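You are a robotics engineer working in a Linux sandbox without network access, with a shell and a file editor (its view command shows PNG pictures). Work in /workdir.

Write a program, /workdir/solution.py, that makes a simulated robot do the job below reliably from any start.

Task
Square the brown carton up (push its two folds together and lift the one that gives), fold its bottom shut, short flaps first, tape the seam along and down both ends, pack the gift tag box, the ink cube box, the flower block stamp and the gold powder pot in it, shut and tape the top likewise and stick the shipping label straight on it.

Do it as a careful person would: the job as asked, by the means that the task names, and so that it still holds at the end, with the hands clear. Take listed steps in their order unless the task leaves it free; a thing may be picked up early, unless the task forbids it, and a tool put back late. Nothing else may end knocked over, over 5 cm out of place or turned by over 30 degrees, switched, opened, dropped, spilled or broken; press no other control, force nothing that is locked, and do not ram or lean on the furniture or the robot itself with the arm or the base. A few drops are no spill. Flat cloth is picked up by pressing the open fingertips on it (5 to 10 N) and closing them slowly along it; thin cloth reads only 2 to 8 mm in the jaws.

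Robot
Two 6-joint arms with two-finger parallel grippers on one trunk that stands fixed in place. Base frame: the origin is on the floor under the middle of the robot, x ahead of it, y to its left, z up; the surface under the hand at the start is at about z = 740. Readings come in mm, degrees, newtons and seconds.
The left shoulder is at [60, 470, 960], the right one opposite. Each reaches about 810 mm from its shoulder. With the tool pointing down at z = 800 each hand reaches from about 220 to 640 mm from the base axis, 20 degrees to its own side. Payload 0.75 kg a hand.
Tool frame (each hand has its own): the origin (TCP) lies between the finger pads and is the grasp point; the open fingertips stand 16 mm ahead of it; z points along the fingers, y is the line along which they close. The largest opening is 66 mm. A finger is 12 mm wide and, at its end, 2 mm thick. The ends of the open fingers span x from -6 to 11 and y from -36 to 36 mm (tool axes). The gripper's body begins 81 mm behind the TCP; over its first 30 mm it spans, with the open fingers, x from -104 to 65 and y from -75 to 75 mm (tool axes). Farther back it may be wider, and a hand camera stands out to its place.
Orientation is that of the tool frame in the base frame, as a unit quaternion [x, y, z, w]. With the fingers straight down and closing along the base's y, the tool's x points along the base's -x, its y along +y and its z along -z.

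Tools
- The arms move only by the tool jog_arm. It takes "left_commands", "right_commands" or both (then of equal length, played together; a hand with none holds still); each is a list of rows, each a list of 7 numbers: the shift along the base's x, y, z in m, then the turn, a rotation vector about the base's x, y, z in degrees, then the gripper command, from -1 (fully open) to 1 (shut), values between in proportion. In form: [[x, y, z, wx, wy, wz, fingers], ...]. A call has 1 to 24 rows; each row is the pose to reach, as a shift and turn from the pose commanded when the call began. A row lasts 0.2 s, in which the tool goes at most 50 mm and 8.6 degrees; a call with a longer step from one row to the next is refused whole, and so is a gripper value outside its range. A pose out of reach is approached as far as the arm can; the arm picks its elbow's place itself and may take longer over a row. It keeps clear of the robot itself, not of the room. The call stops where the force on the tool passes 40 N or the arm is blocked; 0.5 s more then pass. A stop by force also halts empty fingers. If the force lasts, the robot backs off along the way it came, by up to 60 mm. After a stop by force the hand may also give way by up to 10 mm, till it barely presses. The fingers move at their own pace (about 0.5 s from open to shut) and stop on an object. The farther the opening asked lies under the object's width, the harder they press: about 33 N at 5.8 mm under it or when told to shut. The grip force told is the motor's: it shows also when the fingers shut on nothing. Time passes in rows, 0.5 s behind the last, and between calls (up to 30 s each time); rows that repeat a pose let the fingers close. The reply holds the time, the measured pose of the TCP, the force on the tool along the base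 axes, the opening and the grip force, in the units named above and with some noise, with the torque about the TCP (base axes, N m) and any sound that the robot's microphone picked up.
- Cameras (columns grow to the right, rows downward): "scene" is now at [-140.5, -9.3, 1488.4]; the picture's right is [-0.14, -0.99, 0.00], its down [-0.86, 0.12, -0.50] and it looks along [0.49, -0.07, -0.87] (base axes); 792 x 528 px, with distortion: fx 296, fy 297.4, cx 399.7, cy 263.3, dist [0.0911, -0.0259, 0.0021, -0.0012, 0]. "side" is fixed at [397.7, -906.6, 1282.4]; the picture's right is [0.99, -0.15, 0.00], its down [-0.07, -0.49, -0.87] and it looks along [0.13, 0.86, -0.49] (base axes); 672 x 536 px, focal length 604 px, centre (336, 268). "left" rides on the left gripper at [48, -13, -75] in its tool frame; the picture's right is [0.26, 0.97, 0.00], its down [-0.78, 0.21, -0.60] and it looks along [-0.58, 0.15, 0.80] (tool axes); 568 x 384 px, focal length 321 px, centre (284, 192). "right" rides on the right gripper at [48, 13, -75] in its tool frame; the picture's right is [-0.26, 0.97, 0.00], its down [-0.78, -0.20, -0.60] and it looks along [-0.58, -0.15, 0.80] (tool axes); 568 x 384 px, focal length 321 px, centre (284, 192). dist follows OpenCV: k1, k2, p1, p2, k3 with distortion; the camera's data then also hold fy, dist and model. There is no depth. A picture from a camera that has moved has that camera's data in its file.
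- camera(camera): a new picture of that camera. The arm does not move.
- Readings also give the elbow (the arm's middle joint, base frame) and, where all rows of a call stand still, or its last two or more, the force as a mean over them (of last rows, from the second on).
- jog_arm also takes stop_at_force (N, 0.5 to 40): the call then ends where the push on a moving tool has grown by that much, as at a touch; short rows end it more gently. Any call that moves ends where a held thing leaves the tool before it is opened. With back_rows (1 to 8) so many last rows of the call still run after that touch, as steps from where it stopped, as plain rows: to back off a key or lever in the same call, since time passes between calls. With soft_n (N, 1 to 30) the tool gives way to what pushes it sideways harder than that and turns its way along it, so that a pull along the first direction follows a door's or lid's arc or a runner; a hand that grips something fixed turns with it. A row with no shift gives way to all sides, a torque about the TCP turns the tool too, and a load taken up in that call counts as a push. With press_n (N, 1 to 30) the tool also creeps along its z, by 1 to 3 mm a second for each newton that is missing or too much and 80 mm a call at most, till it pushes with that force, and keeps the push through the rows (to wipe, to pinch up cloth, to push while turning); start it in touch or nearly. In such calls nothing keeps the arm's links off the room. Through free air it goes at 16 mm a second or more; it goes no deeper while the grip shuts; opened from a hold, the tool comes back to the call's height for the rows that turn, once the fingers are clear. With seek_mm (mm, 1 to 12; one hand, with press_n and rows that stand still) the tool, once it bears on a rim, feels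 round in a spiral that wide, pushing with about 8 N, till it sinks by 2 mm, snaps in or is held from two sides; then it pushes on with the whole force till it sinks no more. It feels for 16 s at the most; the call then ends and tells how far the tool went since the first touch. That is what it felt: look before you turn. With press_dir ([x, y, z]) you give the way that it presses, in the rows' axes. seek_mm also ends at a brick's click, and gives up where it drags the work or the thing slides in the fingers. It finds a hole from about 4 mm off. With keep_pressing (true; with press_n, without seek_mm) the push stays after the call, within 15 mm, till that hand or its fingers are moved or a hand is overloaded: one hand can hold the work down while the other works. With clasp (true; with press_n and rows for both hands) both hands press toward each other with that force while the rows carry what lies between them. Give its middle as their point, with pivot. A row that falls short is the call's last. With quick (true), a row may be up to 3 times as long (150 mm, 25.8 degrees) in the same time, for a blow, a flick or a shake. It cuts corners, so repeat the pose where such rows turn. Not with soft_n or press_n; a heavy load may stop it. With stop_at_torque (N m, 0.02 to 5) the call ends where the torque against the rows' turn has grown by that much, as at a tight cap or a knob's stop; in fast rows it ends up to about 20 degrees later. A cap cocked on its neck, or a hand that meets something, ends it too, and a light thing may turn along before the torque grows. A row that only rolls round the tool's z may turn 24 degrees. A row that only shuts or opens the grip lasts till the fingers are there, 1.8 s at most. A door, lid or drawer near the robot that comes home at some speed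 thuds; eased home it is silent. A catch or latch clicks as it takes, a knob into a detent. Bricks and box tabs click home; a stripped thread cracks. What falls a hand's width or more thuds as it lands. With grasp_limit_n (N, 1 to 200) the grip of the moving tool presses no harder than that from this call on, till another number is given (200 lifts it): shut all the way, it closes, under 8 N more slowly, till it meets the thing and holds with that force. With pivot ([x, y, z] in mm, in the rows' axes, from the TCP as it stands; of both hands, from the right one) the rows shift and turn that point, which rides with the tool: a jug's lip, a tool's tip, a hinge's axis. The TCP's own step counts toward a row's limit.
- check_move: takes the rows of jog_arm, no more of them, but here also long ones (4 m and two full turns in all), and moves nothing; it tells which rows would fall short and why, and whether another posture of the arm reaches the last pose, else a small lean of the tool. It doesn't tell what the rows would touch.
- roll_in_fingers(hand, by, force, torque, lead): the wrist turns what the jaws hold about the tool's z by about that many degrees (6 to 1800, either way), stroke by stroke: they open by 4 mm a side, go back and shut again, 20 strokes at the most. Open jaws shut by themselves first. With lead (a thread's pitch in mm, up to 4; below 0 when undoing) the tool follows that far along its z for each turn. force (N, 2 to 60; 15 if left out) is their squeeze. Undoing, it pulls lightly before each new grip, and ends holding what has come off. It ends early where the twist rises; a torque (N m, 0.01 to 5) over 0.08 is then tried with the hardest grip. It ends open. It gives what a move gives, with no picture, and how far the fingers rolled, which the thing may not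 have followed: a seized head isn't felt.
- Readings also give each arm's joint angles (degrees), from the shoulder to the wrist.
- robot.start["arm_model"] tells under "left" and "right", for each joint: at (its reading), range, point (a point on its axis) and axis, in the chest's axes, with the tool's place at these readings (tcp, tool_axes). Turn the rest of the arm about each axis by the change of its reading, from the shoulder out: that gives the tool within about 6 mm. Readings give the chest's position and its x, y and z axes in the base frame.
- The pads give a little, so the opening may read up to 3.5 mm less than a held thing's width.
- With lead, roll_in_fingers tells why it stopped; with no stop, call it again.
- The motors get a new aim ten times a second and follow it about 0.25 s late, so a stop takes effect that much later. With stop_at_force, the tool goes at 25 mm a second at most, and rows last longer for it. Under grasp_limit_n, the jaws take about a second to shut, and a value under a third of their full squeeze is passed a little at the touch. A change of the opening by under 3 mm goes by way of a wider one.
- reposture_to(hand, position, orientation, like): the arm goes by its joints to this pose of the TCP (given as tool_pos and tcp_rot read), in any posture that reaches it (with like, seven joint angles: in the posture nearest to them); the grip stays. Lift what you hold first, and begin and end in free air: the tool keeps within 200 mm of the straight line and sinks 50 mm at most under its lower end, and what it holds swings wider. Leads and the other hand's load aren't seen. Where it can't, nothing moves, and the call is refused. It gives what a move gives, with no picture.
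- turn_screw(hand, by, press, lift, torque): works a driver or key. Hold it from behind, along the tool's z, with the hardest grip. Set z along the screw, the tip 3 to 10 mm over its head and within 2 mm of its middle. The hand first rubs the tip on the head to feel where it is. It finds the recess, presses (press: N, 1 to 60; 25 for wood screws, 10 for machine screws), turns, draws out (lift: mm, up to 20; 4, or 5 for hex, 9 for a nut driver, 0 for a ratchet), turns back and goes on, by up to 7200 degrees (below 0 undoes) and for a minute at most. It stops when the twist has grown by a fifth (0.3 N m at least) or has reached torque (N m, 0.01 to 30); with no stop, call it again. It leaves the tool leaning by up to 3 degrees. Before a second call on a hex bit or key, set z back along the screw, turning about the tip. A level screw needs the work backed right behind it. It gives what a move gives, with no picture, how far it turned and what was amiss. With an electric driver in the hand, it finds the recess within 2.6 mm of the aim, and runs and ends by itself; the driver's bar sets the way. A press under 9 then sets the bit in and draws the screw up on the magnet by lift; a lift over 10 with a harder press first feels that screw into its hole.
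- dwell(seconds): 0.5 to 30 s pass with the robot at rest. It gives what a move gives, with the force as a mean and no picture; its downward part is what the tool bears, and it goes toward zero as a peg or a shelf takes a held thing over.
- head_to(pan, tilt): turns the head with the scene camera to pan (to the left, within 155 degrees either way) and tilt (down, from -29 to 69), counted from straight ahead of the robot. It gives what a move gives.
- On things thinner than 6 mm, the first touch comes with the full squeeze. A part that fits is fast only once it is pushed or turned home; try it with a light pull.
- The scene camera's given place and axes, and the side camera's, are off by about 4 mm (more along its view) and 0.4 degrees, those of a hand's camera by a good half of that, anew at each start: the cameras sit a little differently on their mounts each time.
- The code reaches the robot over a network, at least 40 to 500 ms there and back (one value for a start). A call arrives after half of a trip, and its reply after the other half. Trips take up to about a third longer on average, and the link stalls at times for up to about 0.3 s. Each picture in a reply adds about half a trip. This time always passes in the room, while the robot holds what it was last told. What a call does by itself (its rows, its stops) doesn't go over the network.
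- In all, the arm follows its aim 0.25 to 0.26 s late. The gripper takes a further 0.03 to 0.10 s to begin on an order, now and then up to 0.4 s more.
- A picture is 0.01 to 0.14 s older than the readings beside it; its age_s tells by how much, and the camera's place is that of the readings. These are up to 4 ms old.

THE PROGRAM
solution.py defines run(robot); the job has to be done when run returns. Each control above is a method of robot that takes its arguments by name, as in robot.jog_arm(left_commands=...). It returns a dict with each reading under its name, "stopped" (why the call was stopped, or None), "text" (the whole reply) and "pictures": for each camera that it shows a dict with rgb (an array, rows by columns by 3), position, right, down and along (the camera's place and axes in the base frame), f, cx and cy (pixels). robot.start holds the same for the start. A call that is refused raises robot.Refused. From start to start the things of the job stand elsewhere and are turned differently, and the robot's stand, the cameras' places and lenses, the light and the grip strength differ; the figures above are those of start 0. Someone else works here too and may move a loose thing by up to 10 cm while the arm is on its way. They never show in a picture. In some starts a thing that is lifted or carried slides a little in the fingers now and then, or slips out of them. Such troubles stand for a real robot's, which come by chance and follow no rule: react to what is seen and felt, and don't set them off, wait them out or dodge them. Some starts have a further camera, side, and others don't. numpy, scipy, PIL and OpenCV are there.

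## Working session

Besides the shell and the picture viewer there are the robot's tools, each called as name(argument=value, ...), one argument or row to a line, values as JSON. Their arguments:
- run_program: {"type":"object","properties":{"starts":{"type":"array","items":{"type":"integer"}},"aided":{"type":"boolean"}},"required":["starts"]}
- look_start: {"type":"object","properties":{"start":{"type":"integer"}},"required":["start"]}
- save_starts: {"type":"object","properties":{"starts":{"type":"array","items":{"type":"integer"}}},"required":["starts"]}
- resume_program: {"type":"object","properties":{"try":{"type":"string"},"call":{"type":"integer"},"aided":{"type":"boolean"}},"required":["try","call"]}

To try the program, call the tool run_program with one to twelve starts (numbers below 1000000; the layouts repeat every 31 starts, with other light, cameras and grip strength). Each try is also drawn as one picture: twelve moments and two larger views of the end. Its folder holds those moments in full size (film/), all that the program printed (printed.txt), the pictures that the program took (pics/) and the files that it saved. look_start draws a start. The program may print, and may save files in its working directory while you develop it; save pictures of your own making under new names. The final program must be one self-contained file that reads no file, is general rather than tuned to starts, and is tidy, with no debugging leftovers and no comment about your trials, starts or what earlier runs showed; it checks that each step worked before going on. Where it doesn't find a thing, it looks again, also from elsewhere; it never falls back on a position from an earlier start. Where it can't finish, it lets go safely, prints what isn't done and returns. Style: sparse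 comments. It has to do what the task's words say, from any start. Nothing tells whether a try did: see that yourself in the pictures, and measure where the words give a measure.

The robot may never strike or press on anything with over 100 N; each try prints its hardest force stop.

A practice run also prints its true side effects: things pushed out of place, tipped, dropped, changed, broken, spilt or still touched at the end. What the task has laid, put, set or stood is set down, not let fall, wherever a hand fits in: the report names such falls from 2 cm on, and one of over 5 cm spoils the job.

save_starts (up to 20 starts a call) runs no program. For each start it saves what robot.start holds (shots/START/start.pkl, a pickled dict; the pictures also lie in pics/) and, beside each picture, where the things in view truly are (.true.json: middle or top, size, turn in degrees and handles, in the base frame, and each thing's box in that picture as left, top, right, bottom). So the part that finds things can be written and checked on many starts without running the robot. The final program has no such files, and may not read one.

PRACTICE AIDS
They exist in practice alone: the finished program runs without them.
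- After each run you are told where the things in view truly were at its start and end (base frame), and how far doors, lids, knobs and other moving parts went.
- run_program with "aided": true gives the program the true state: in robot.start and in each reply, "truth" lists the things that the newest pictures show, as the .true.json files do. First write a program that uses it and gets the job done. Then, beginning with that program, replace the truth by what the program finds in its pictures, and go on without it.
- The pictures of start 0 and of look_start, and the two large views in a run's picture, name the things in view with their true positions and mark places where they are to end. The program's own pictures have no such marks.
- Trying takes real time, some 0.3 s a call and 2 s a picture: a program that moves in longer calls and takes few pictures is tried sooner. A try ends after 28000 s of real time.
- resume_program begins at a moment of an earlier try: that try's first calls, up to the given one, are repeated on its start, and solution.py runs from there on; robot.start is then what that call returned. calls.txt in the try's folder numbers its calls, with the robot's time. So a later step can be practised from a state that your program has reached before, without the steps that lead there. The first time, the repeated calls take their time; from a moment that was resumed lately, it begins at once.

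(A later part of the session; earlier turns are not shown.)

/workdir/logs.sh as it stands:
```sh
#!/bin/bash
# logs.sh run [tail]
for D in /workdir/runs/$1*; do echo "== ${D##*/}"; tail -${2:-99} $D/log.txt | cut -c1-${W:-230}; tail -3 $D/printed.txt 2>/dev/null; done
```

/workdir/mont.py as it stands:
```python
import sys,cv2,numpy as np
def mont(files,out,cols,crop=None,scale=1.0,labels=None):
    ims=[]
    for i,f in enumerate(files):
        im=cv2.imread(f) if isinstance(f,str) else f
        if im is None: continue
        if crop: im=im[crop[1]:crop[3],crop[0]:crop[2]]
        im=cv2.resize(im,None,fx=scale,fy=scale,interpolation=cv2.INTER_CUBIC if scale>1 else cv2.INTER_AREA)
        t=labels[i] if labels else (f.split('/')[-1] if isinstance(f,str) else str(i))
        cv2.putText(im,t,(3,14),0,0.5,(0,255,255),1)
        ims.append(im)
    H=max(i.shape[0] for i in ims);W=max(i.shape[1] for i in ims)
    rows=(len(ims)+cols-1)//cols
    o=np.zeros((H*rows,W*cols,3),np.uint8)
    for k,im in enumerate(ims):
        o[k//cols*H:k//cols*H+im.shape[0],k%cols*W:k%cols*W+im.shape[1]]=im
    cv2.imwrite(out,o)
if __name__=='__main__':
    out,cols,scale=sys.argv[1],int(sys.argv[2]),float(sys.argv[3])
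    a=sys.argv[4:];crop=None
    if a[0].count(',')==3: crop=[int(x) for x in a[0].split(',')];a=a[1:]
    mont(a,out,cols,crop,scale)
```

run_program(
  starts=[0,2,3,5,12,27],
  aided=true,
)

```text
start 0: the program ran to its end; ended at 258 s after 113 calls; force stops 0; side effects: wc carton back bottom is still touched; wc carton front bottom is still touched; picture: runs/067_start0/film.png
truly, at the start (base frame, mm): brown carton middle [510.0, 61.0, 742.0], turned -95.0 degrees; gift tag box middle [416.0, 313.0, 763.0], turned -30.0 degrees; brown carton inside top [470.0, 65.0, 818.0], turned -95.0 degrees; ink cube box middle [381.0, 253.0, 761.0], turned -30.0 degrees; flower block stamp middle [453.0, 377.0, 761.0], turned -30.0 degrees; gold powder pot middle [489.0, 439.0, 768.0], turned -30.0 degrees; shipping label middle [464.0, -466.0, 815.0], turned -106.0 degrees; order board middle [435.0, 346.0, 744.0], turned -30.0 degrees; brown carton back bottom flap middle [414.0, -81.0, 751.0], turned to 0.0 degrees (shut 90.0, open 0.0); brown carton right bottom flap middle [415.0, -111.0, 744.0], turned to -0.0 degrees (shut 90.0, open 0.0); brown carton front bottom flap middle [426.0, 68.0, 742.0], turned to 0.0 degrees (shut 90.0, open 0.0); brown carton left bottom flap middle [433.0, 98.0, 748.0], turned to 0.0 degrees (shut 90.0, open 0.0); brown carton back wall middle [497.0, -88.0, 751.0], turned to 178.0 degrees (shut 90.0, open 0.0); brown carton right wall middle [495.0, -118.0, 744.0], turned to 2.0 degrees (shut 90.0, open 0.0); brown carton left wall middle [512.0, 91.0, 748.0], turned to 2.0 degrees (shut 90.0, open 0.0); brown carton back top flap middle [581.0, -95.0, 751.0], turned to 0.0 degrees (shut 90.0, open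 0.0)
truly, at the end (base frame, mm): brown carton middle [320.0, 30.0, 860.0], turned -107.0 degrees; gift tag box middle [416.0, 313.0, 763.0], turned -30.0 degrees; brown carton inside top [391.0, 8.0, 903.0], turned -107.0 degrees; ink cube box middle [380.0, 253.0, 761.0], turned -30.0 degrees; flower block stamp middle [453.0, 377.0, 761.0], turned -30.0 degrees; gold powder pot middle [489.0, 439.0, 768.0], turned -30.0 degrees; shipping label middle [464.0, -466.0, 815.0], turned -106.0 degrees; brown carton right bottom flap middle [369.0, -58.0, 922.0], turned to 63.3 degrees (shut 90.0, open 0.0); brown carton back bottom flap middle [458.0, -7.0, 949.0], turned to 10.6 degrees (shut 90.0, open 0.0); brown carton front bottom flap middle [316.0, 31.0, 944.0], turned to -0.0 degrees (shut 90.0, open 0.0); brown carton right wall middle [362.0, -92.0, 863.0], turned to 92.2 degrees (shut 90.0, open 0.0); brown carton left bottom flap middle [414.0, 76.0, 907.0], turned to 86.6 degrees (shut 90.0, open 0.0); brown carton back wall middle [468.0, -10.0, 866.0], turned to 87.8 degrees (shut 90.0, open 0.0); brown carton left wall middle [425.0, 112.0, 863.0], turned to 92.2 degrees (shut 90.0, open 0.0); brown carton right top flap middle [365.0, -93.0, 783.0], turned to -0.0 degrees (shut 90.0, open 0.0); brown carton back top flap middle [471.0, -11.0, 782.0], turned to -0.1 degrees (shut 90.0, open 0.0)
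truly, parts that move: brown carton back bottom flap turns from 90 (shut) to 0 (open) degrees: 0 at the start, -2.5 to 10.6 on the way, 10.6 at the end; brown carton right bottom flap turns from 90 (shut) to 0 (open) degrees: -0 at the start, -0.6 to 102.1 on the way, 63.3 at the end; brown carton front bottom flap turns from 90 (shut) to 0 (open) degrees: 0 at the start, -0.1 to 0.3 on the way, -0 at the end; brown carton left bottom flap turns from 90 (shut) to 0 (open) degrees: 0 at the start, -0.4 to 94.3 on the way, 86.6 at the end; brown carton back wall turns from 90 (shut) to 0 (open) degrees: 178 at the start, 45 to 178 on the way, 87.8 at the end; brown carton right wall turns from 90 (shut) to 0 (open) degrees: 2 at the start, 2 to 135 on the way, 92.2 at the end; brown carton left wall turns from 90 (shut) to 0 (open) degrees: 2 at the start, 2 to 135 on the way, 92.2 at the end; brown carton back top flap turns from 90 (shut) to 0 (open) degrees: 0 at the start, -0.7 to 0 on the way, -0.1 at the end

start 2: the program ran to its end; ended at 562 s after 221 calls; force stops 0; side effects: wc carton is still touched; picture: runs/067_start2/film.png
truly, at the start (base frame, mm): brown carton middle [491.0, 62.0, 742.0], turned -102.0 degrees; gift tag box middle [548.0, 412.0, 763.0], turned -167.0 degrees; brown carton inside top [452.0, 70.0, 818.0], turned -102.0 degrees; ink cube box middle [531.0, 480.0, 761.0], turned -167.0 degrees; flower block stamp middle [565.0, 340.0, 761.0], turned -167.0 degrees; gold powder pot middle [582.0, 270.0, 768.0], turned -167.0 degrees; shipping label middle [565.0, -439.0, 815.0], turned -99.0 degrees; brown carton back bottom flap middle [379.0, -68.0, 751.0], turned to 0.0 degrees (shut 90.0, open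 0.0); brown carton right bottom flap middle [377.0, -99.0, 744.0], turned to -0.0 degrees (shut 90.0, open 0.0); brown carton back wall middle [461.0, -85.0, 751.0], turned to 178.0 degrees (shut 90.0, open 0.0); brown carton right wall middle [455.0, -115.0, 744.0], turned to 2.0 degrees (shut 90.0, open 0.0); brown carton front bottom flap middle [409.0, 79.0, 742.0], turned to 0.0 degrees (shut 90.0, open 0.0); brown carton left bottom flap middle [419.0, 107.0, 748.0], turned to 0.0 degrees (shut 90.0, open 0.0); brown carton left wall middle [497.0, 91.0, 748.0], turned to 2.0 degrees (shut 90.0, open 0.0); brown carton back top flap middle [543.0, -102.0, 751.0], turned to 0.0 degrees (shut 90.0, open 0.0); brown carton right top flap middle [533.0, -131.0, 744.0], turned to -0.0 degrees (shut 90.0, open 0.0)
truly, at the end (base frame, mm): brown carton middle [477.0, 13.0, 782.0], turned -104.0 degrees; gift tag box middle [548.0, 412.0, 763.0], turned -167.0 degrees; ink cube box middle [531.0, 480.0, 761.0], turned -167.0 degrees; flower block stamp middle [565.0, 340.0, 761.0], turned -167.0 degrees; gold powder pot middle [582.0, 270.0, 768.0], turned -167.0 degrees; shipping label middle [565.0, -439.0, 815.0], turned -99.0 degrees; brown carton right wall middle [386.0, -77.0, 821.0], turned to 87.8 degrees (shut 90.0, open 0.0); brown carton right top flap middle [425.0, -87.0, 890.0], turned to 0.0 degrees (shut 90.0, open 0.0); brown carton right bottom flap middle [373.0, -35.0, 785.0], turned to 88.6 degrees (shut 90.0, open 0.0); brown carton left bottom flap middle [408.0, 98.0, 783.0], turned to 88.8 degrees (shut 90.0, open 0.0); brown carton front top flap middle [518.0, 3.0, 855.0], turned to 0.2 degrees (shut 90.0, open 0.0); brown carton left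 wall middle [437.0, 130.0, 821.0], turned to 87.8 degrees (shut 90.0, open 0.0); brown carton back bottom flap middle [338.0, 42.0, 784.0], turned to 51.7 degrees (shut 90.0, open 0.0); brown carton back wall middle [347.0, 39.0, 859.0], turned to 92.2 degrees (shut 90.0, open 0.0); brown carton front bottom flap middle [417.0, 28.0, 742.0], turned to 59.1 degrees (shut 90.0, open 0.0); brown carton left top flap middle [476.0, 121.0, 890.0], turned to 0.0 degrees (shut 90.0, open 0.0)
truly, parts that move: brown carton back bottom flap turns from 90 (shut) to 0 (open) degrees: 0 at the start, -1.6 to 90.3 on the way, 51.7 at the end; brown carton right bottom flap turns from 90 (shut) to 0 (open) degrees: -0 at the start, -0.9 to 100.7 on the way, 88.6 at the end; brown carton back wall turns from 90 (shut) to 0 (open) degrees: 178 at the start, 45 to 178 on the way, 92.2 at the end; brown carton right wall turns from 90 (shut) to 0 (open) degrees: 2 at the start, 2 to 135 on the way, 87.8 at the end; brown carton front bottom flap turns from 90 (shut) to 0 (open) degrees: 0 at the start, -2.5 to 90.3 on the way, 59.1 at the end; brown carton left bottom flap turns from 90 (shut) to 0 (open) degrees: 0 at the start, -0.4 to 97.7 on the way, 88.8 at the end; brown carton left wall turns from 90 (shut) to 0 (open) degrees: 2 at the start, 2 to 92.5 on the way, 87.8 at the end; brown carton back top flap turns from 90 (shut) to 0 (open) degrees: 0 at the start, -0.6 to 1.2 on the way, 0.5 at the end

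start 3: the program ran to its end; ended at 735 s after 328 calls; force stops 0; side effects: wc block is still touched; picture: runs/067_start3/film.png
truly, at the start (base frame, mm): gift tag box middle [372.0, 370.0, 763.0], turned -16.0 degrees; brown carton inside top [452.0, 124.0, 818.0], turned -179.0 degrees; ink cube box middle [353.0, 303.0, 761.0], turned -16.0 degrees; flower block stamp middle [391.0, 442.0, 761.0], turned -16.0 degrees; gold powder pot middle [411.0, 511.0, 768.0], turned -16.0 degrees; shipping label middle [362.0, -410.0, 815.0], turned -69.0 degrees; brown carton back top flap middle [305.0, -3.0, 751.0], turned to 0.0 degrees (shut 90.0, open 0.0); brown carton right top flap middle [275.0, 0.0, 744.0], turned to -0.0 degrees (shut 90.0, open 0.0); brown carton back wall middle [303.0, 81.0, 751.0], turned to 178.0 degrees (shut 90.0, open 0.0); brown carton back bottom flap middle [301.0, 165.0, 751.0], turned to 0.0 degrees (shut 90.0, open 0.0); brown carton front top flap middle [455.0, 1.0, 742.0], turned to 0.0 degrees (shut 90.0, open 0.0); brown carton left top flap middle [485.0, 5.0, 748.0], turned to 0.0 degrees (shut 90.0, open 0.0); order board middle [382.0, 407.0, 744.0], turned -16.0 degrees; brown carton left wall middle [483.0, 85.0, 748.0], turned to 2.0 degrees (shut 90.0, open 0.0); brown carton front bottom flap middle [451.0, 168.0, 742.0], turned to 0.0 degrees (shut 90.0, open 0.0); teal tape gun middle [419.0, -223.0, 769.0], turned 5.0 degrees
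truly, at the end (base frame, mm): brown carton middle [461.0, 16.0, 787.0], turned -101.0 degrees; gift tag box middle [413.0, 84.0, 762.0], turned -101.0 degrees; brown carton inside top [386.0, 31.0, 748.0], turned -101.0 degrees; ink cube box middle [358.0, -12.0, 760.0], turned -101.0 degrees; flower block stamp middle [389.0, 451.0, 762.0], turned -16.0 degrees; gold powder pot middle [409.0, 519.0, 768.0], turned -16.0 degrees; shipping label middle [362.0, -410.0, 815.0], turned -69.0 degrees; order board middle [379.0, 416.0, 744.0], turned -16.0 degrees; teal napkin middle [622.0, 554.0, 764.0], its own corners [[545.0, 623.0, 744.0], [537.0, 500.0, 769.0], [699.0, 497.0, 753.0], [710.0, 623.0, 773.0]], 31% lying open; brown carton left top flap middle [412.0, 165.0, 852.0], turned to -52.4 degrees (shut 90.0, open 0.0); brown carton left wall middle [406.0, 136.0, 787.0], turned to 89.6 degrees (shut 90.0, open 0.0); label feeder middle [387.0, -401.0, 777.0], turned -69.0 degrees; brown carton left bottom flap middle [399.0, 98.0, 745.0], turned to 89.7 degrees (shut 90.0, open 0.0); brown carton back wall middle [310.0, 45.0, 787.0], turned to 90.4 degrees (shut 90.0, open 0.0); brown carton back bottom flap middle [348.0, 38.0, 742.0], turned to 90.0 degrees (shut 90.0, open 0.0); brown carton back top flap middle [281.0, 51.0, 857.0], turned to -50.7 degrees (shut 90.0, open 0.0)
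truly, parts that move: brown carton back top flap turns from 90 (shut) to 0 (open) degrees: 0 at the start, -100.7 to 2.7 on the way, -50.7 at the end; brown carton right top flap turns from 90 (shut) to 0 (open) degrees: -0 at the start, -104.6 to 0.1 on the way, -52.7 at the end; brown carton back wall turns from 90 (shut) to 0 (open) degrees: 178 at the start, 45 to 178 on the way, 90.4 at the end; brown carton back bottom flap turns from 90 (shut) to 0 (open) degrees: 0 at the start, -2.8 to 90.3 on the way, 90 at the end; brown carton front top flap turns from 90 (shut) to 0 (open) degrees: 0 at the start, -95.3 to 12.1 on the way, -47.6 at the end; brown carton left top flap turns from 90 (shut) to 0 (open) degrees: 0 at the start, -104.2 to 0 on the way, -52.4 at the end; brown carton left wall turns from 90 (shut) to 0 (open) degrees: 2 at the start, 2 to 135 on the way, 89.6 at the end; brown carton front bottom flap turns from 90 (shut) to 0 (open) degrees: 0 at the start, -1.9 to 90.3 on the way, 90.1 at the end

start 5: the program ran to its end; ended at 1137 s after 436 calls; force stops 0; side effects: wc gun is still touched; picture: runs/067_start5/film.png
truly, at the start (base frame, mm): brown carton middle [414.0, 180.0, 742.0], turned -122.0 degrees; gift tag box middle [367.0, 461.0, 763.0], turned 15.0 degrees; brown carton inside top [381.0, 201.0, 818.0], turned -122.0 degrees; ink cube box middle [385.0, 393.0, 761.0], turned 15.0 degrees; flower block stamp middle [348.0, 532.0, 761.0], turned 15.0 degrees; gold powder pot middle [329.0, 602.0, 768.0], turned 15.0 degrees; shipping label middle [374.0, -347.0, 815.0], turned -95.0 degrees; brown carton back wall middle [334.0, 53.0, 751.0], turned to 178.0 degrees (shut 90.0, open 0.0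); brown carton right wall middle [318.0, 28.0, 744.0], turned to 2.0 degrees (shut 90.0, open 0.0); brown carton back bottom flap middle [263.0, 98.0, 751.0], turned to 0.0 degrees (shut 90.0, open 0.0); brown carton right bottom flap middle [251.0, 71.0, 744.0], turned to -0.0 degrees (shut 90.0, open 0.0); brown carton right top flap middle [386.0, -15.0, 744.0], turned to -0.0 degrees (shut 90.0, open 0.0); brown carton back top flap middle [405.0, 9.0, 751.0], turned to 0.0 degrees (shut 90.0, open 0.0); order board middle [357.0, 498.0, 744.0], turned 15.0 degrees; brown carton front bottom flap middle [344.0, 225.0, 742.0], turned to 0.0 degrees (shut 90.0, open 0.0); brown carton left wall middle [431.0, 206.0, 748.0], turned to 2.0 degrees (shut 90.0, open 0.0)
truly, at the end (base frame, mm): shipping label middle [374.0, -347.0, 815.0], turned -95.0 degrees; teal tape gun middle [455.0, -335.0, 1028.0], turned -25.0 degrees; brown carton back top flap middle [438.0, 24.0, 833.0], turned to 90.1 degrees (shut 90.0, open 0.0); brown carton back wall middle [412.0, -4.0, 787.0], turned to 90.4 degrees (shut 90.0, open 0.0); brown carton right top flap middle [514.0, 7.0, 829.0], turned to 90.0 degrees (shut 90.0, open 0.0); brown carton right wall middle [543.0, -18.0, 787.0], turned to 89.6 degrees (shut 90.0, open 0.0); brown carton front top flap middle [489.0, 82.0, 833.0], turned to 90.3 degrees (shut 90.0, open 0.0); brown carton back bottom flap middle [438.0, 24.0, 742.0], turned to 90.0 degrees (shut 90.0, open 0.0); brown carton left top flap middle [412.0, 99.0, 829.0], turned to 90.0 degrees (shut 90.0, open 0.0); brown carton left wall middle [384.0, 125.0, 787.0], turned to 89.6 degrees (shut 90.0, open 0.0); label feeder middle [400.0, -349.0, 777.0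], turned -95.0 degrees; carton leaflet middle [748.0, 105.0, 873.0], turned -80.0 degrees; purple napkin middle [620.0, -485.0, 766.0], its own corners [[522.0, -417.0, 747.0], [578.0, -504.0, 793.0], [692.0, -542.0, 769.0], [675.0, -417.0, 754.0]], 29% lying open
truly, parts that move: brown carton back wall turns from 90 (shut) to 0 (open) degrees: 178 at the start, 45 to 178 on the way, 90.4 at the end; brown carton right wall turns from 90 (shut) to 0 (open) degrees: 2 at the start, 2 to 135 on the way, 89.6 at the end; brown carton back bottom flap turns from 90 (shut) to 0 (open) degrees: 0 at the start, -2 to 90.3 on the way, 90 at the end; brown carton right bottom flap turns from 90 (shut) to 0 (open) degrees: -0 at the start, -0.1 to 101.6 on the way, 89.7 at the end; brown carton right top flap turns from 90 (shut) to 0 (open) degrees: -0 at the start, -106.2 to 99.2 on the way, 90 at the end; brown carton back top flap turns from 90 (shut) to 0 (open) degrees: 0 at the start, -102.1 to 90.3 on the way, 90.1 at the end; brown carton front bottom flap turns from 90 (shut) to 0 (open) degrees: 0 at the start, -1.5 to 90.3 on the way, 90 at the end; brown carton left wall turns from 90 (shut) to 0 (open) degrees: 2 at the start, 2 to 135 on the way, 89.6 at the end

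start 12: the program ran to its end; ended at 419 s after 165 calls; force stops 0; side effects: wc carton back bottom is still touched; wc carton front bottom is still touched; picture: runs/067_start12/film.png
truly, at the start (base frame, mm): brown carton middle [353.0, 133.0, 742.0], turned -103.0 degrees; gift tag box middle [504.0, 379.0, 763.0], turned -106.0 degrees; brown carton inside top [314.0, 142.0, 818.0], turned -103.0 degrees; ink cube box middle [437.0, 398.0, 761.0], turned -106.0 degrees; flower block stamp middle [575.0, 358.0, 761.0], turned -106.0 degrees; gold powder pot middle [644.0, 339.0, 768.0], turned -106.0 degrees; shipping label middle [361.0, -404.0, 815.0], turned -87.0 degrees; brown carton back wall middle [318.0, -13.0, 751.0], turned to 178.0 degrees (shut 90.0, open 0.0); brown carton back bottom flap middle [236.0, 7.0, 751.0], turned to 0.0 degrees (shut 90.0, open 0.0); brown carton right wall middle [311.0, -42.0, 744.0], turned to 2.0 degrees (shut 90.0, open 0.0); brown carton right bottom flap middle [233.0, -23.0, 744.0], turned to -0.0 degrees (shut 90.0, open 0.0); brown carton back top flap middle [399.0, -32.0, 751.0], turned to 0.0 degrees (shut 90.0, open 0.0); brown carton right top flap middle [389.0, -61.0, 744.0], turned to -0.0 degrees (shut 90.0, open 0.0); brown carton front bottom flap middle [271.0, 153.0, 742.0], turned to 0.0 degrees (shut 90.0, open 0.0); brown carton left wall middle [360.0, 162.0, 748.0], turned to 2.0 degrees (shut 90.0, open 0.0); brown carton left bottom flap middle [282.0, 181.0, 748.0], turned to 0.0 degrees (shut 90.0, open 0.0)
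truly, at the end (base frame, mm): brown carton middle [367.0, 79.0, 861.0], turned -107.0 degrees; gift tag box middle [504.0, 379.0, 763.0], turned -106.0 degrees; brown carton inside top [438.0, 58.0, 905.0], turned -107.0 degrees; ink cube box middle [437.0, 398.0, 761.0], turned -106.0 degrees; flower block stamp middle [575.0, 359.0, 761.0], turned -106.0 degrees; gold powder pot middle [644.0, 340.0, 768.0], turned -106.0 degrees; shipping label middle [361.0, -404.0, 815.0], turned -87.0 degrees; brown carton right bottom flap middle [416.0, -7.0, 923.0], turned to 63.9 degrees (shut 90.0, open 0.0); brown carton back bottom flap middle [504.0, 45.0, 952.0], turned to 11.6 degrees (shut 90.0, open 0.0); brown carton front bottom flap middle [362.0, 81.0, 944.0], turned to -0.9 degrees (shut 90.0, open 0.0); brown carton right wall middle [411.0, -42.0, 865.0], turned to 92.6 degrees (shut 90.0, open 0.0); brown carton back wall middle [516.0, 42.0, 870.0], turned to 87.4 degrees (shut 90.0, open 0.0); brown carton left bottom flap middle [461.0, 127.0, 906.0], turned to 91.5 degrees (shut 90.0, open 0.0); brown carton left wall middle [472.0, 163.0, 865.0], turned to 92.5 degrees (shut 90.0, open 0.0); brown carton right top flap middle [415.0, -43.0, 785.0], turned to 0.0 degrees (shut 90.0, open 0.0); brown carton back top flap middle [520.0, 41.0, 786.0], turned to 0.4 degrees (shut 90.0, open 0.0)
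truly, parts that move: brown carton back wall turns from 90 (shut) to 0 (open) degrees: 178 at the start, 45 to 178 on the way, 87.4 at the end; brown carton back bottom flap turns from 90 (shut) to 0 (open) degrees: 0 at the start, -2.4 to 11.6 on the way, 11.6 at the end; brown carton right wall turns from 90 (shut) to 0 (open) degrees: 2 at the start, 2 to 135 on the way, 92.6 at the end; brown carton right bottom flap turns from 90 (shut) to 0 (open) degrees: -0 at the start, -0.4 to 101.9 on the way, 63.9 at the end; brown carton back top flap turns from 90 (shut) to 0 (open) degrees: 0 at the start, -1 to 0.4 on the way, 0.4 at the end; brown carton right top flap turns from 90 (shut) to 0 (open) degrees: -0 at the start, -0 to 0.1 on the way, 0 at the end; brown carton front bottom flap turns from 90 (shut) to 0 (open) degrees: 0 at the start, -0.9 to 0.1 on the way, -0.9 at the end; brown carton left wall turns from 90 (shut) to 0 (open) degrees: 2 at the start, 2 to 135 on the way, 92.5 at the end

start 27: the program ran to its end; ended at 1089 s after 476 calls; force stops 0; side effects: none; picture: runs/067_start27/film.png
truly, at the start (base frame, mm): brown carton middle [447.0, 225.0, 742.0], turned -81.0 degrees; gift tag box middle [568.0, 454.0, 763.0], turned 93.0 degrees; brown carton inside top [408.0, 219.0, 818.0], turned -81.0 degrees; ink cube box middle [638.0, 458.0, 761.0], turned 93.0 degrees; flower block stamp middle [494.0, 450.0, 761.0], turned 93.0 degrees; gold powder pot middle [422.0, 447.0, 768.0], turned 93.0 degrees; shipping label middle [454.0, -289.0, 815.0], turned -106.0 degrees; brown carton back bottom flap middle [388.0, 64.0, 751.0], turned to 0.0 degrees (shut 90.0, open 0.0); brown carton right bottom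 flap middle [396.0, 35.0, 744.0], turned to -0.0 degrees (shut 90.0, open 0.0); brown carton back wall middle [470.0, 77.0, 751.0], turned to 178.0 degrees (shut 90.0, open 0.0); brown carton right wall middle [475.0, 47.0, 744.0], turned to 2.0 degrees (shut 90.0, open 0.0); teal tape gun middle [475.0, -125.0, 769.0], turned 6.0 degrees; brown carton back top flap middle [553.0, 90.0, 751.0], turned to 0.0 degrees (shut 90.0, open 0.0); brown carton front bottom flap middle [365.0, 212.0, 742.0], turned to 0.0 degrees (shut 90.0, open 0.0); brown carton left bottom flap middle [364.0, 242.0, 748.0], turned to 0.0 degrees (shut 90.0, open 0.0); order board middle [530.0, 452.0, 744.0], turned 93.0 degrees
truly, at the end (base frame, mm): brown carton middle [510.0, 150.0, 787.0], turned -40.0 degrees; shipping label middle [454.0, -289.0, 815.0], turned -106.0 degrees; teal tape gun middle [490.0, -124.0, 769.0], turned 6.0 degrees; brown carton left wall middle [379.0, 160.0, 787.0], turned to 89.6 degrees (shut 90.0, open 0.0); brown carton right wall middle [543.0, 22.0, 787.0], turned to 89.6 degrees (shut 90.0, open 0.0); brown carton left top flap middle [409.0, 135.0, 829.0], turned to 90.0 degrees (shut 90.0, open 0.0); brown carton right top flap middle [513.0, 47.0, 829.0], turned to 90.0 degrees (shut 90.0, open 0.0); brown carton back wall middle [412.0, 32.0, 787.0], turned to 90.4 degrees (shut 90.0, open 0.0); brown carton front top flap middle [485.0, 121.0, 833.0], turned to 90.3 degrees (shut 90.0, open 0.0); brown carton back top flap middle [436.0, 61.0, 833.0], turned to 90.1 degrees (shut 90.0, open 0.0); brown carton back bottom flap middle [436.0, 61.0, 742.0], turned to 90.0 degrees (shut 90.0, open 0.0); label feeder middle [479.0, -296.0,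 777.0], turned -106.0 degrees; order board middle [530.0, 452.0, 744.0], turned 93.0 degrees; carton leaflet middle [855.0, 141.0, 873.0], turned -88.0 degrees; purple napkin middle [721.0, -435.0, 766.0], its own corners [[622.0, -367.0, 747.0], [679.0, -454.0, 793.0], [792.0, -491.0, 769.0], [775.0, -367.0, 754.0]], 29% lying open
truly, parts that move: brown carton back bottom flap turns from 90 (shut) to 0 (open) degrees: 0 at the start, -2.5 to 90.3 on the way, 90 at the end; brown carton right bottom flap turns from 90 (shut) to 0 (open) degrees: -0 at the start, -0.1 to 99.9 on the way, 89.7 at the end; brown carton back wall turns from 90 (shut) to 0 (open) degrees: 178 at the start, 45 to 178 on the way, 90.4 at the end; brown carton right wall turns from 90 (shut) to 0 (open) degrees: 2 at the start, 2 to 135 on the way, 89.6 at the end; brown carton back top flap turns from 90 (shut) to 0 (open) degrees: 0 at the start, -98.3 to 90.3 on the way, 90.1 at the end; brown carton front bottom flap turns from 90 (shut) to 0 (open) degrees: 0 at the start, -1.7 to 90.3 on the way, 90 at the end; brown carton left bottom flap turns from 90 (shut) to 0 (open) degrees: 0 at the start, 0 to 97 on the way, 89.7 at the end; brown carton left wall turns from 90 (shut) to 0 (open) degrees: 2 at the start, 2 to 135 on the way, 89.6 at the end
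```

```bash
cd /workdir; for D in runs/067*; do echo "== $D"; grep -E "DONE|FAILED|CRASH|text: (stop|[^h])" $D/log.txt | tail -4 | cut -c1-420; done
```

```text
== runs/067_start0
[85 186s] DONE 2 stand it up real 320
[111 257s]   text: stops so far: 1
[111 257s]   text: stopped in row 6 (right hand): the arm was blocked; the commanded pose is now the measured one
[111 257s] FAILED fold the bottom a move was stopped: stopped in row 6 (right hand): the arm was blocked; the commanded pose is now the measured one ['fold_flaps:1771', 'fold_long_flaps:1739', 'go:384', 'move:350', 'play:381'] le[ 0.4  0.5 -0. ] F[1 2 1] re[-0.2 -0.   0.2] F[-4 -5  4]
== runs/067_start12
[137 348s] DONE 2 stand it up real 572
[163 419s]   text: stops so far: 1
[163 419s]   text: stopped in row 6 (right hand): the arm was blocked; the commanded pose is now the measured one
[163 419s] FAILED fold the bottom a move was stopped: stopped in row 6 (right hand): the arm was blocked; the commanded pose is now the measured one ['fold_flaps:1771', 'fold_long_flaps:1739', 'go:384', 'move:350', 'play:381'] le[0.4 0.5 0.4] F[0 0 1] re[-0.4  0.1  0.3] F[-3 -4  4]
== runs/067_start2
[152 372s] DONE 4 take the tape gun real 627
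[165 406s] DONE 5 bring it to taping real 700
[201 504s] DONE 6 tape the bottom real 900
[219 552s] FAILED turn the carton over the carton is not as it should be ['turn_over:1997', 'track:2306', 'track:1467', 'require:25'] le[-0.2 -1.4  0.6] F[ 4 -4 -7] re[-0.  -0.3 -1.3] F[-11  -5   2]
== runs/067_start27
[401 907s] DONE 11 take the tape gun real 1625
[414 938s] DONE 12 bring it to taping real 1686
[467 1071s] DONE 13 tape the top real 1944
[474 1084s] FAILED bring it to labelling the carton is not as it should be ['bring_to_labelling:2133', 'carry:1972', 'track:2306', 'track:1467', 'require:25'] le[ 2.9 -1.2  0.1] F[-3  2  1] re[-0.   0.4  2.5] F[-9 -7  3]
== runs/067_start3
[240 553s] DONE 6 tape the bottom real 1006
[255 594s] DONE 7 turn the carton over real 1078
[272 638s] DONE 8 spread the flaps real 1149
[326 734s] FAILED pack the goods the flower block stamp was not gripped ['pack_goods:2088', 'pack:2063', 'require:25'] le[-0.7  1.6  0. ] F[ 1 -1  8] re[-3.3  0.2  2.5] F[ 1 -1  1]
== runs/067_start5
[369 964s] DONE 10 fold the top real 1700
[380 990s] DONE 11 take the tape gun real 1746
[393 1023s] DONE 12 bring it to taping real 1813
[434 1130s] FAILED tape the top the carton is not as it should be ['tape_seam:1936', 'clear_gun_place:1930', 'track:2306', 'track:1467', 'require:25'] le[ 0.6 -1.   0.5] F[ 0  1 -6] re[  0.4  -3.  -10.6] F[ 0  0 -4]
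```

```bash
cd /workdir; ./logs.sh 067_start0 7 | cut -c1-200; ./logs.sh 067_start12 7| cut -c1-200; grep -A22 "DONE 4" runs/067_start2/log.txt | cut -c1-200; ./logs.sh 067_start3 6| cut -c1-200;  ./logs.sh 067_start5 6| cut -c1-200; ./logs.sh 067_start27 12| cut -c1-200
```

```text
== 067_start0
[89 198s] fold_flaps:1766 q0.55 n222 d0 box [400.  14.] y-89 s4 [-3, 3, 0, -3] err [ 3.2 -1.6 -0.2] [ 0. -0.  2.] true [0, 1, 0, 0] th88
[95 216s] fold_long_flaps:1724 q0.69 n198 d2 box [402.  14.] y-91 s0 [49, 100, 0, -3] err [ 4.4  1.  -0.3] [0. 0. 0.] true [47, 101, 0, 0] th88
[104 236s] pinch_flap:1704 q0.63 n186 d13 box [403.   2.] y-93 s0 [86, 95, 0, -3] err [ 4.5  0.6 -0.3] [-0.  0. -1.] true [84, 60, 0, 0] th88
[111 257s]   text: stops so far: 1
[111 257s]   text: stopped in row 6 (right hand): the arm was blocked; the commanded pose is now the measured one
[111 257s] FAILED fold the bottom a move was stopped: stopped in row 6 (right hand): the arm was blocked; the commanded pose is now the measured one ['fold_flaps:1771', 'fold_long_flaps:1739', 'go:384
[113 257s] box [403.   2.] y-93 s0 [86, 95, 0, 42] err [ 9.8 -8.9 -2. ] [ 0.  2. 14.] true [86, 63, 0, 10] th92
== 067_start12
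[141 360s] fold_flaps:1766 q0.73 n229 d0 box [441.  59.] y-91 s0 [-3, 0, 0, -3] err [ 1.  -1.5 -0.2] [ 0.  0. -1.] true [0, 1, 0, 0] th88
[147 377s] fold_long_flaps:1724 q0.68 n206 d7 box [447.  62.] y-91 s0 [49, 100, -3, -3] err [ 3.2 -0.8 -0.2] [0. 0. 0.] true [47, 100, 0, 0] th87
[156 398s] pinch_flap:1704 q0.65 n192 d9 box [448.  54.] y-92 s0 [92, 95, 0, -3] err [ 3.6 -0.7 -0.2] [-0. -0. -0.] true [90, 60, 0, 0] th87
[163 419s]   text: stops so far: 1
[163 419s]   text: stopped in row 6 (right hand): the arm was blocked; the commanded pose is now the measured one
[163 419s] FAILED fold the bottom a move was stopped: stopped in row 6 (right hand): the arm was blocked; the commanded pose is now the measured one ['fold_flaps:1771', 'fold_long_flaps:1739', 'go:384
[165 419s] box [448.  54.] y-92 s0 [92, 95, 0, 42] err [ 6.8 -7.4 -4.1] [ 1.  4. 14.] true [91, 63, 0, 11] th93
[152 372s] DONE 4 take the tape gun real 627
[157 383s] bring_to_taping:1873 q0.74 n269 d4 box [438.  57.] y-94 s0 [93, 93, 42, 45] err [-0.7  0.8 -0.3] [-0.  0. -0.] true [87, 87, 52, 52] th90
[160 391s] pinch_flap:1704 q0.71 n288 d0 box [438.  57.] y-94 s0 [93, 93, 42, 51] err [-0.5  0.8 -0.1] [-0. -0. -0.] true [87, 87, 52, 52] th90
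[165 406s] DONE 5 bring it to taping real 700
[169 415s] lay_tape:1884 q0.69 n253 d5 box [440. -93.] y-45 s0 [96, 99, 42, 48] err [-1.7  1.9 -0.1] [ 0. -0.  0.] true [86, 87, 42, 50] th90
[174 422s] lay_tape:1890 q0.69 n237 d1 box [440. -94.] y-45 s0 [96, 96, 84, 84] err [-1.1  2.  -0.1] [ 0. -0.  0.] true [90, 90, 90, 90] th90
[194 486s] lay_tape:1909 q0.67 n265 d2 box [441. -93.] y-45 s0 [96, 96, 54, 78] err [-1.5  1.7 -0.1] [-0.  0.  0.] true [87, 87, 51, 52] th90
[201 504s] DONE 6 tape the bottom real 900
[208 528s] carry:1972 q0.66 n258 d1 box [442. -93.] y-45 s0 [96, 96, 54, 78] err [-0.6  2.  -0.4] [ 0. -0.  0.] true [87, 87, '?', '?'] th90
[219 552s] turn_over:1997 q0.29 n459 d0 box [385.  35.] y-100 s0 [0, 0, 0, 0] err [-26.4   8.3 -33.9] [ -6. -29.   3.] true [0, 0, '?', 0] th88
[219 552s] FAILED turn the carton over the carton is not as it should be ['turn_over:1997', 'track:2306', 'track:1467', 'require:25'] le[-0.2 -1.4  0.6] F[ 4 -4 -7] re[-0.  -0.3 -1.3] F[-11  -5   2]
[221 552s] box [385.  35.] y-100 s0 [0, 0, 0, 0] LOST [411.8  26.6 820.9] [  98.3 -123.8  -33.6]
== 067_start3
[307 701s] pack:2068 q0.52 n312 d9 box [396.  32.] y-101 s0 [-57, -57, -54, -45] err [10.9  1.2 -0.3] [ 0. -0.  0.] true ['?', -52, -50, -47] th90
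[315 712s] pack_goods:2085 flower block stamp True [392.6 450.5] -16 d0 true ([389.0, 450.0, 761.0], -16.0)
[315 712s] pack_goods:2085 gold powder pot True [412.3 519.9] 4 d0 true ([409.0, 519.0, 768.0], -16.0)
[321 727s] close_in:1447 flower block stamp True [394.1 450.5] -16 d2 true ([389.0, 450.0, 761.0], -16.0)
[326 734s] FAILED pack the goods the flower block stamp was not gripped ['pack_goods:2088', 'pack:2063', 'require:25'] le[-0.7  1.6  0. ] F[ 1 -1  8] re[-3.3  0.2  2.5] F[ 1 -1  1]
[328 734s] box [396.  32.] y-101 s0 [-57, -57, -54, -45] err [11.2  0.2 -0.2] [-0. -0.  0.] true [-52, '?', -50, '?'] th90
== 067_start5
[416 1091s]   text: heard: snap
[422 1104s] lay_tape:1909 q0.57 n202 d1 box [401. -96.] y-34 s0 [105, 111, 78, 60] err [-3.2  0.  -0.3] [ 0. -0.  1.] true [90, 90, 90, 90] th90
[428 1117s] clear_gun_place:1930 q0.44 n305 d16 box [446. -20.] y-42 s0 [105, 111, 78, 60] err [-1.9 -0.6 -0.1] [ 0. -0.  1.] true [90, 90, 90, 90] th90
[434 1130s] clear_gun_place:1930 q0.33 n316 d0 box [453.  50.] y-42 s0 [105, 111, 78, 60] err [-10.1  -3.6  -0. ] [ 0. -0.  0.] true [90, 90, 90, 90] th90
[434 1130s] FAILED tape the top the carton is not as it should be ['tape_seam:1936', 'clear_gun_place:1930', 'track:2306', 'track:1467', 'require:25'] le[ 0.6 -1.   0.5] F[ 0  1 -6] re[  0.4  -3.  -10
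[436 1130s] box [453.  50.] y-42 s0 [105, 111, 78, 60] err [-10.1  -3.6  -0. ] [ 0. -0.  0.] true [90, 90, 90, 90] th90
== 067_start27
[436 988s]   text: heard: rip, rip, rip
[438 998s]   text: heard: rip, snap, rip
[439 1003s]   text: heard: rip
[440 1005s]   text: heard: snap
[445 1015s] lay_tape:1909 q0.58 n183 d1 box [419. -78.] y-35 s0 [99, 111, 117, 60] err [-4.6 -2.1 -0.2] [ 0. -0.  0.] true [90, 90, 90, 90] th90
[451 1028s] clear_gun_place:1930 q0.38 n314 d12 box [448.   2.] y-39 s0 [99, 111, 117, 60] err [-1.7 -3.3  0. ] [ 0. -0.  1.] true [90, 90, 90, 90] th90
[457 1038s] clear_gun_place:1930 q0.36 n374 d9 box [460.  87.] y-40 s0 [99, 111, 117, 60] err [-0.8 -3.8 -0. ] [ 0. -0.  0.] true [90, 90, 90, 90] th90
[467 1071s] DONE 13 tape the top real 1944
[467 1071s] choose to clasp the carton 0.7
[474 1084s] carry:1972 q0.34 n544 d0 box [460.  87.] y-40 s0 [99, 111, 117, 60] err [-0.8 -3.9 -0.1] [ 0. -0.  0.] true [90, 90, 90, 90] th90
[474 1084s] FAILED bring it to labelling the carton is not as it should be ['bring_to_labelling:2133', 'carry:1972', 'track:2306', 'track:1467', 'require:25'] le[ 2.9 -1.2  0.1] F[-3  2  1] re[-0.   0
[476 1084s] box [460.  87.] y-40 s0 [99, 111, 117, 60] err [-0.8 -3.9 -0.1] [ 0. -0.  0.] true [90, 90, 90, 90] th90
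```

```bash
cd /workdir; python3 mont.py v/a.png 3 0.9 runs/067_start0/v10[89]*.jpg runs/067_start0/v11*.jpg runs/067_start12/v16[45]*.jpg; ls runs/067_start0/v1[01]*.jpg
```

```text
runs/067_start0/v103_scene.jpg
runs/067_start0/v104_side.jpg
runs/067_start0/v112_side.jpg
runs/067_start0/v113_scene.jpg[ WARN:0@0.011] global loadsave.cpp:275 findDecoder imread_('runs/067_start0/v10[89]*.jpg'): can't open/read file: check file path/integrity
```

View /workdir/v/a.png

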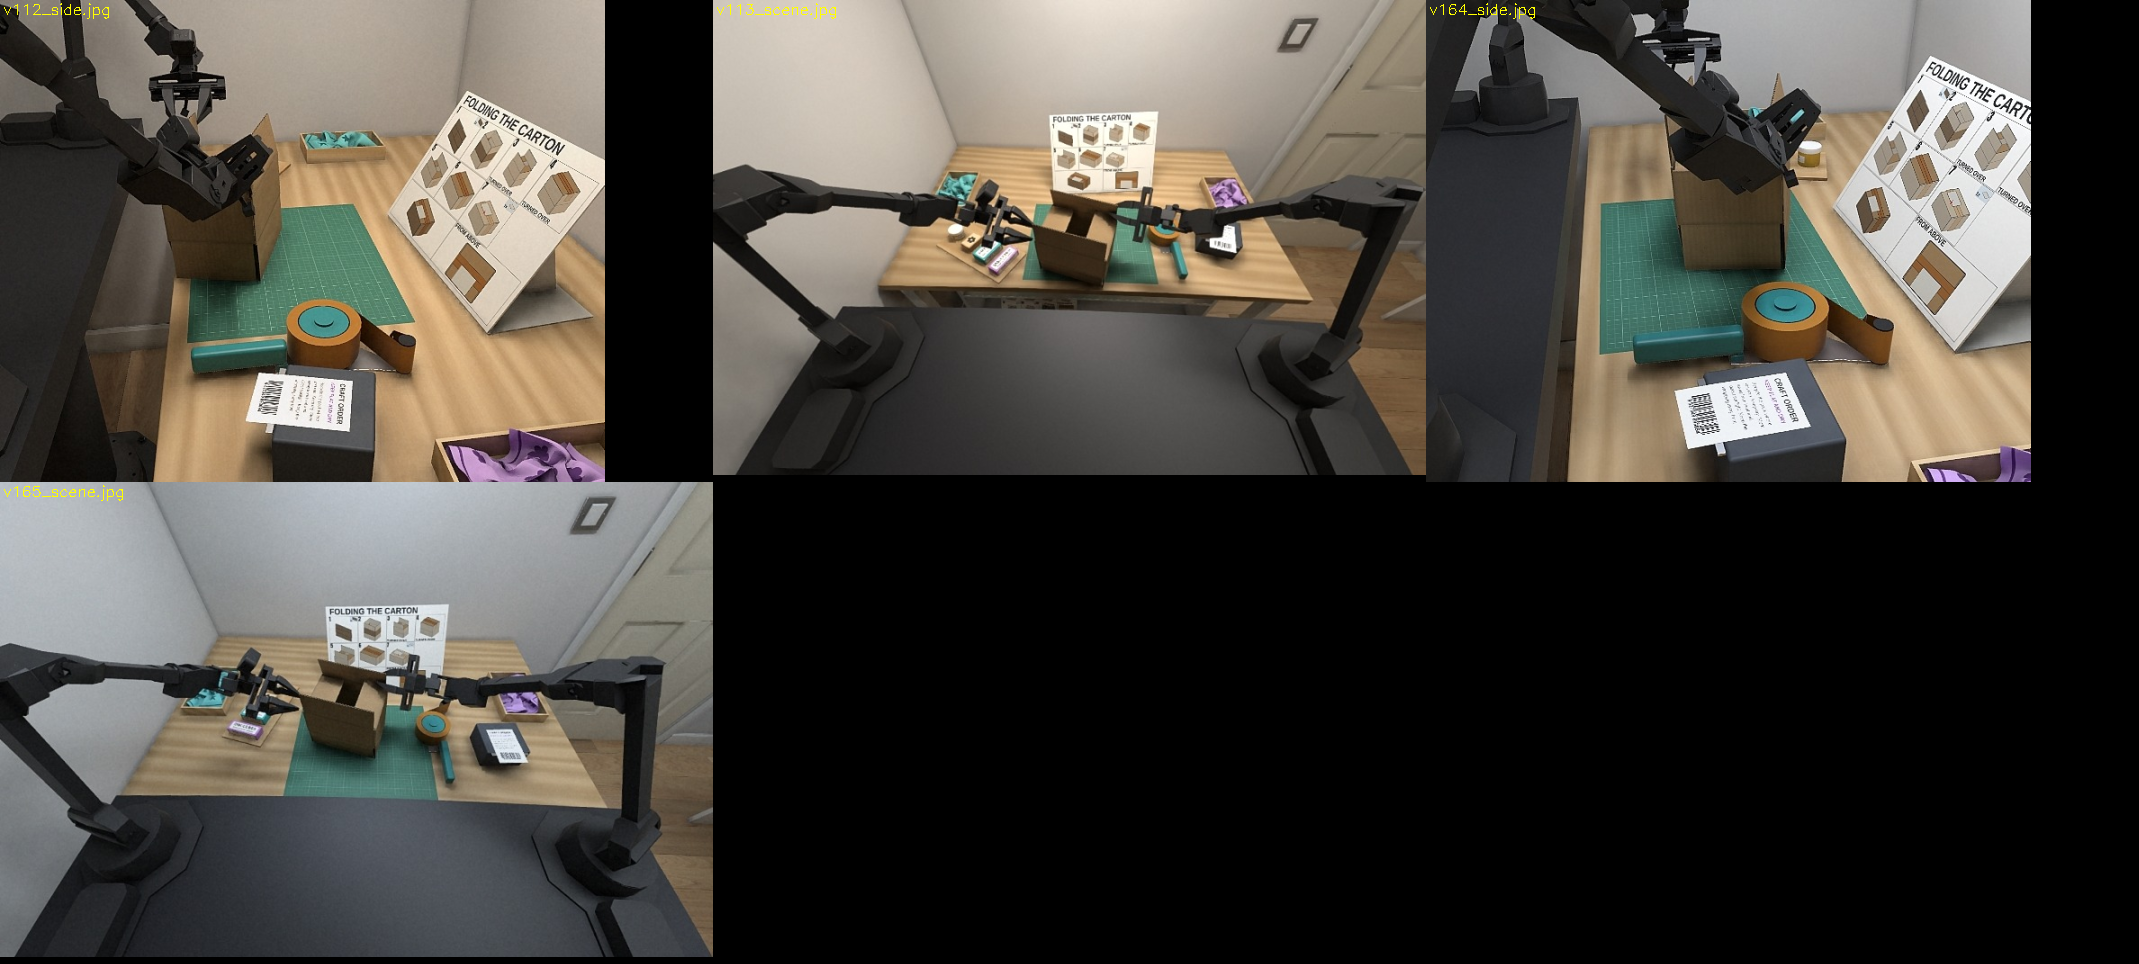

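```bash
cd /workdir; python3 mont.py v/a.png 4 2.0 270,170,520,370 runs/067_start2/v193_scene.jpg runs/067_start5/v421_scene.jpg runs/067_start5/v436_scene.jpg runs/067_start27/v476_scene.jpg runs/065_start1/v192_scene.jpg runs/067_start0/v103_scene.jpg runs/067_start12/v155_scene.jpg runs/067_start3/v328_scene.jpg; ls runs/067_start2/film; ls runs/067_start2/v1[5-9]*jpg runs/067_start3/v32*jpg; grep -c rip runs/067*/log.txt
```

```text
00_0s.png
01_36s.png
02_69s.png
03_106s.png
04_157s.png
05_220s.png
06_287s.png
07_355s.png
08_416s.png
09_473s.png
10_528s.png
11_562s.png
runs/067_start2/v156_scene.jpg
runs/067_start2/v157_side.jpg
runs/067_start2/v159_scene.jpg
runs/067_start2/v160_side.jpg
runs/067_start2/v168_scene.jpg
runs/067_start2/v169_side.jpg
runs/067_start2/v173_scene.jpg
runs/067_start2/v174_side.jpg
runs/067_start2/v193_scene.jpg
runs/067_start2/v194_side.jpg
runs/067_start3/v320_left.jpg
runs/067_start3/v321_scene.jpg
runs/067_start3/v327_side.jpg
runs/067_start3/v328_scene.jpg
runs/067_start0/log.txt:0
runs/067_start12/log.txt:0
runs/067_start2/log.txt:0
runs/067_start27/log.txt:12
runs/067_start3/log.txt:5
runs/067_start5/log.txt:9
```

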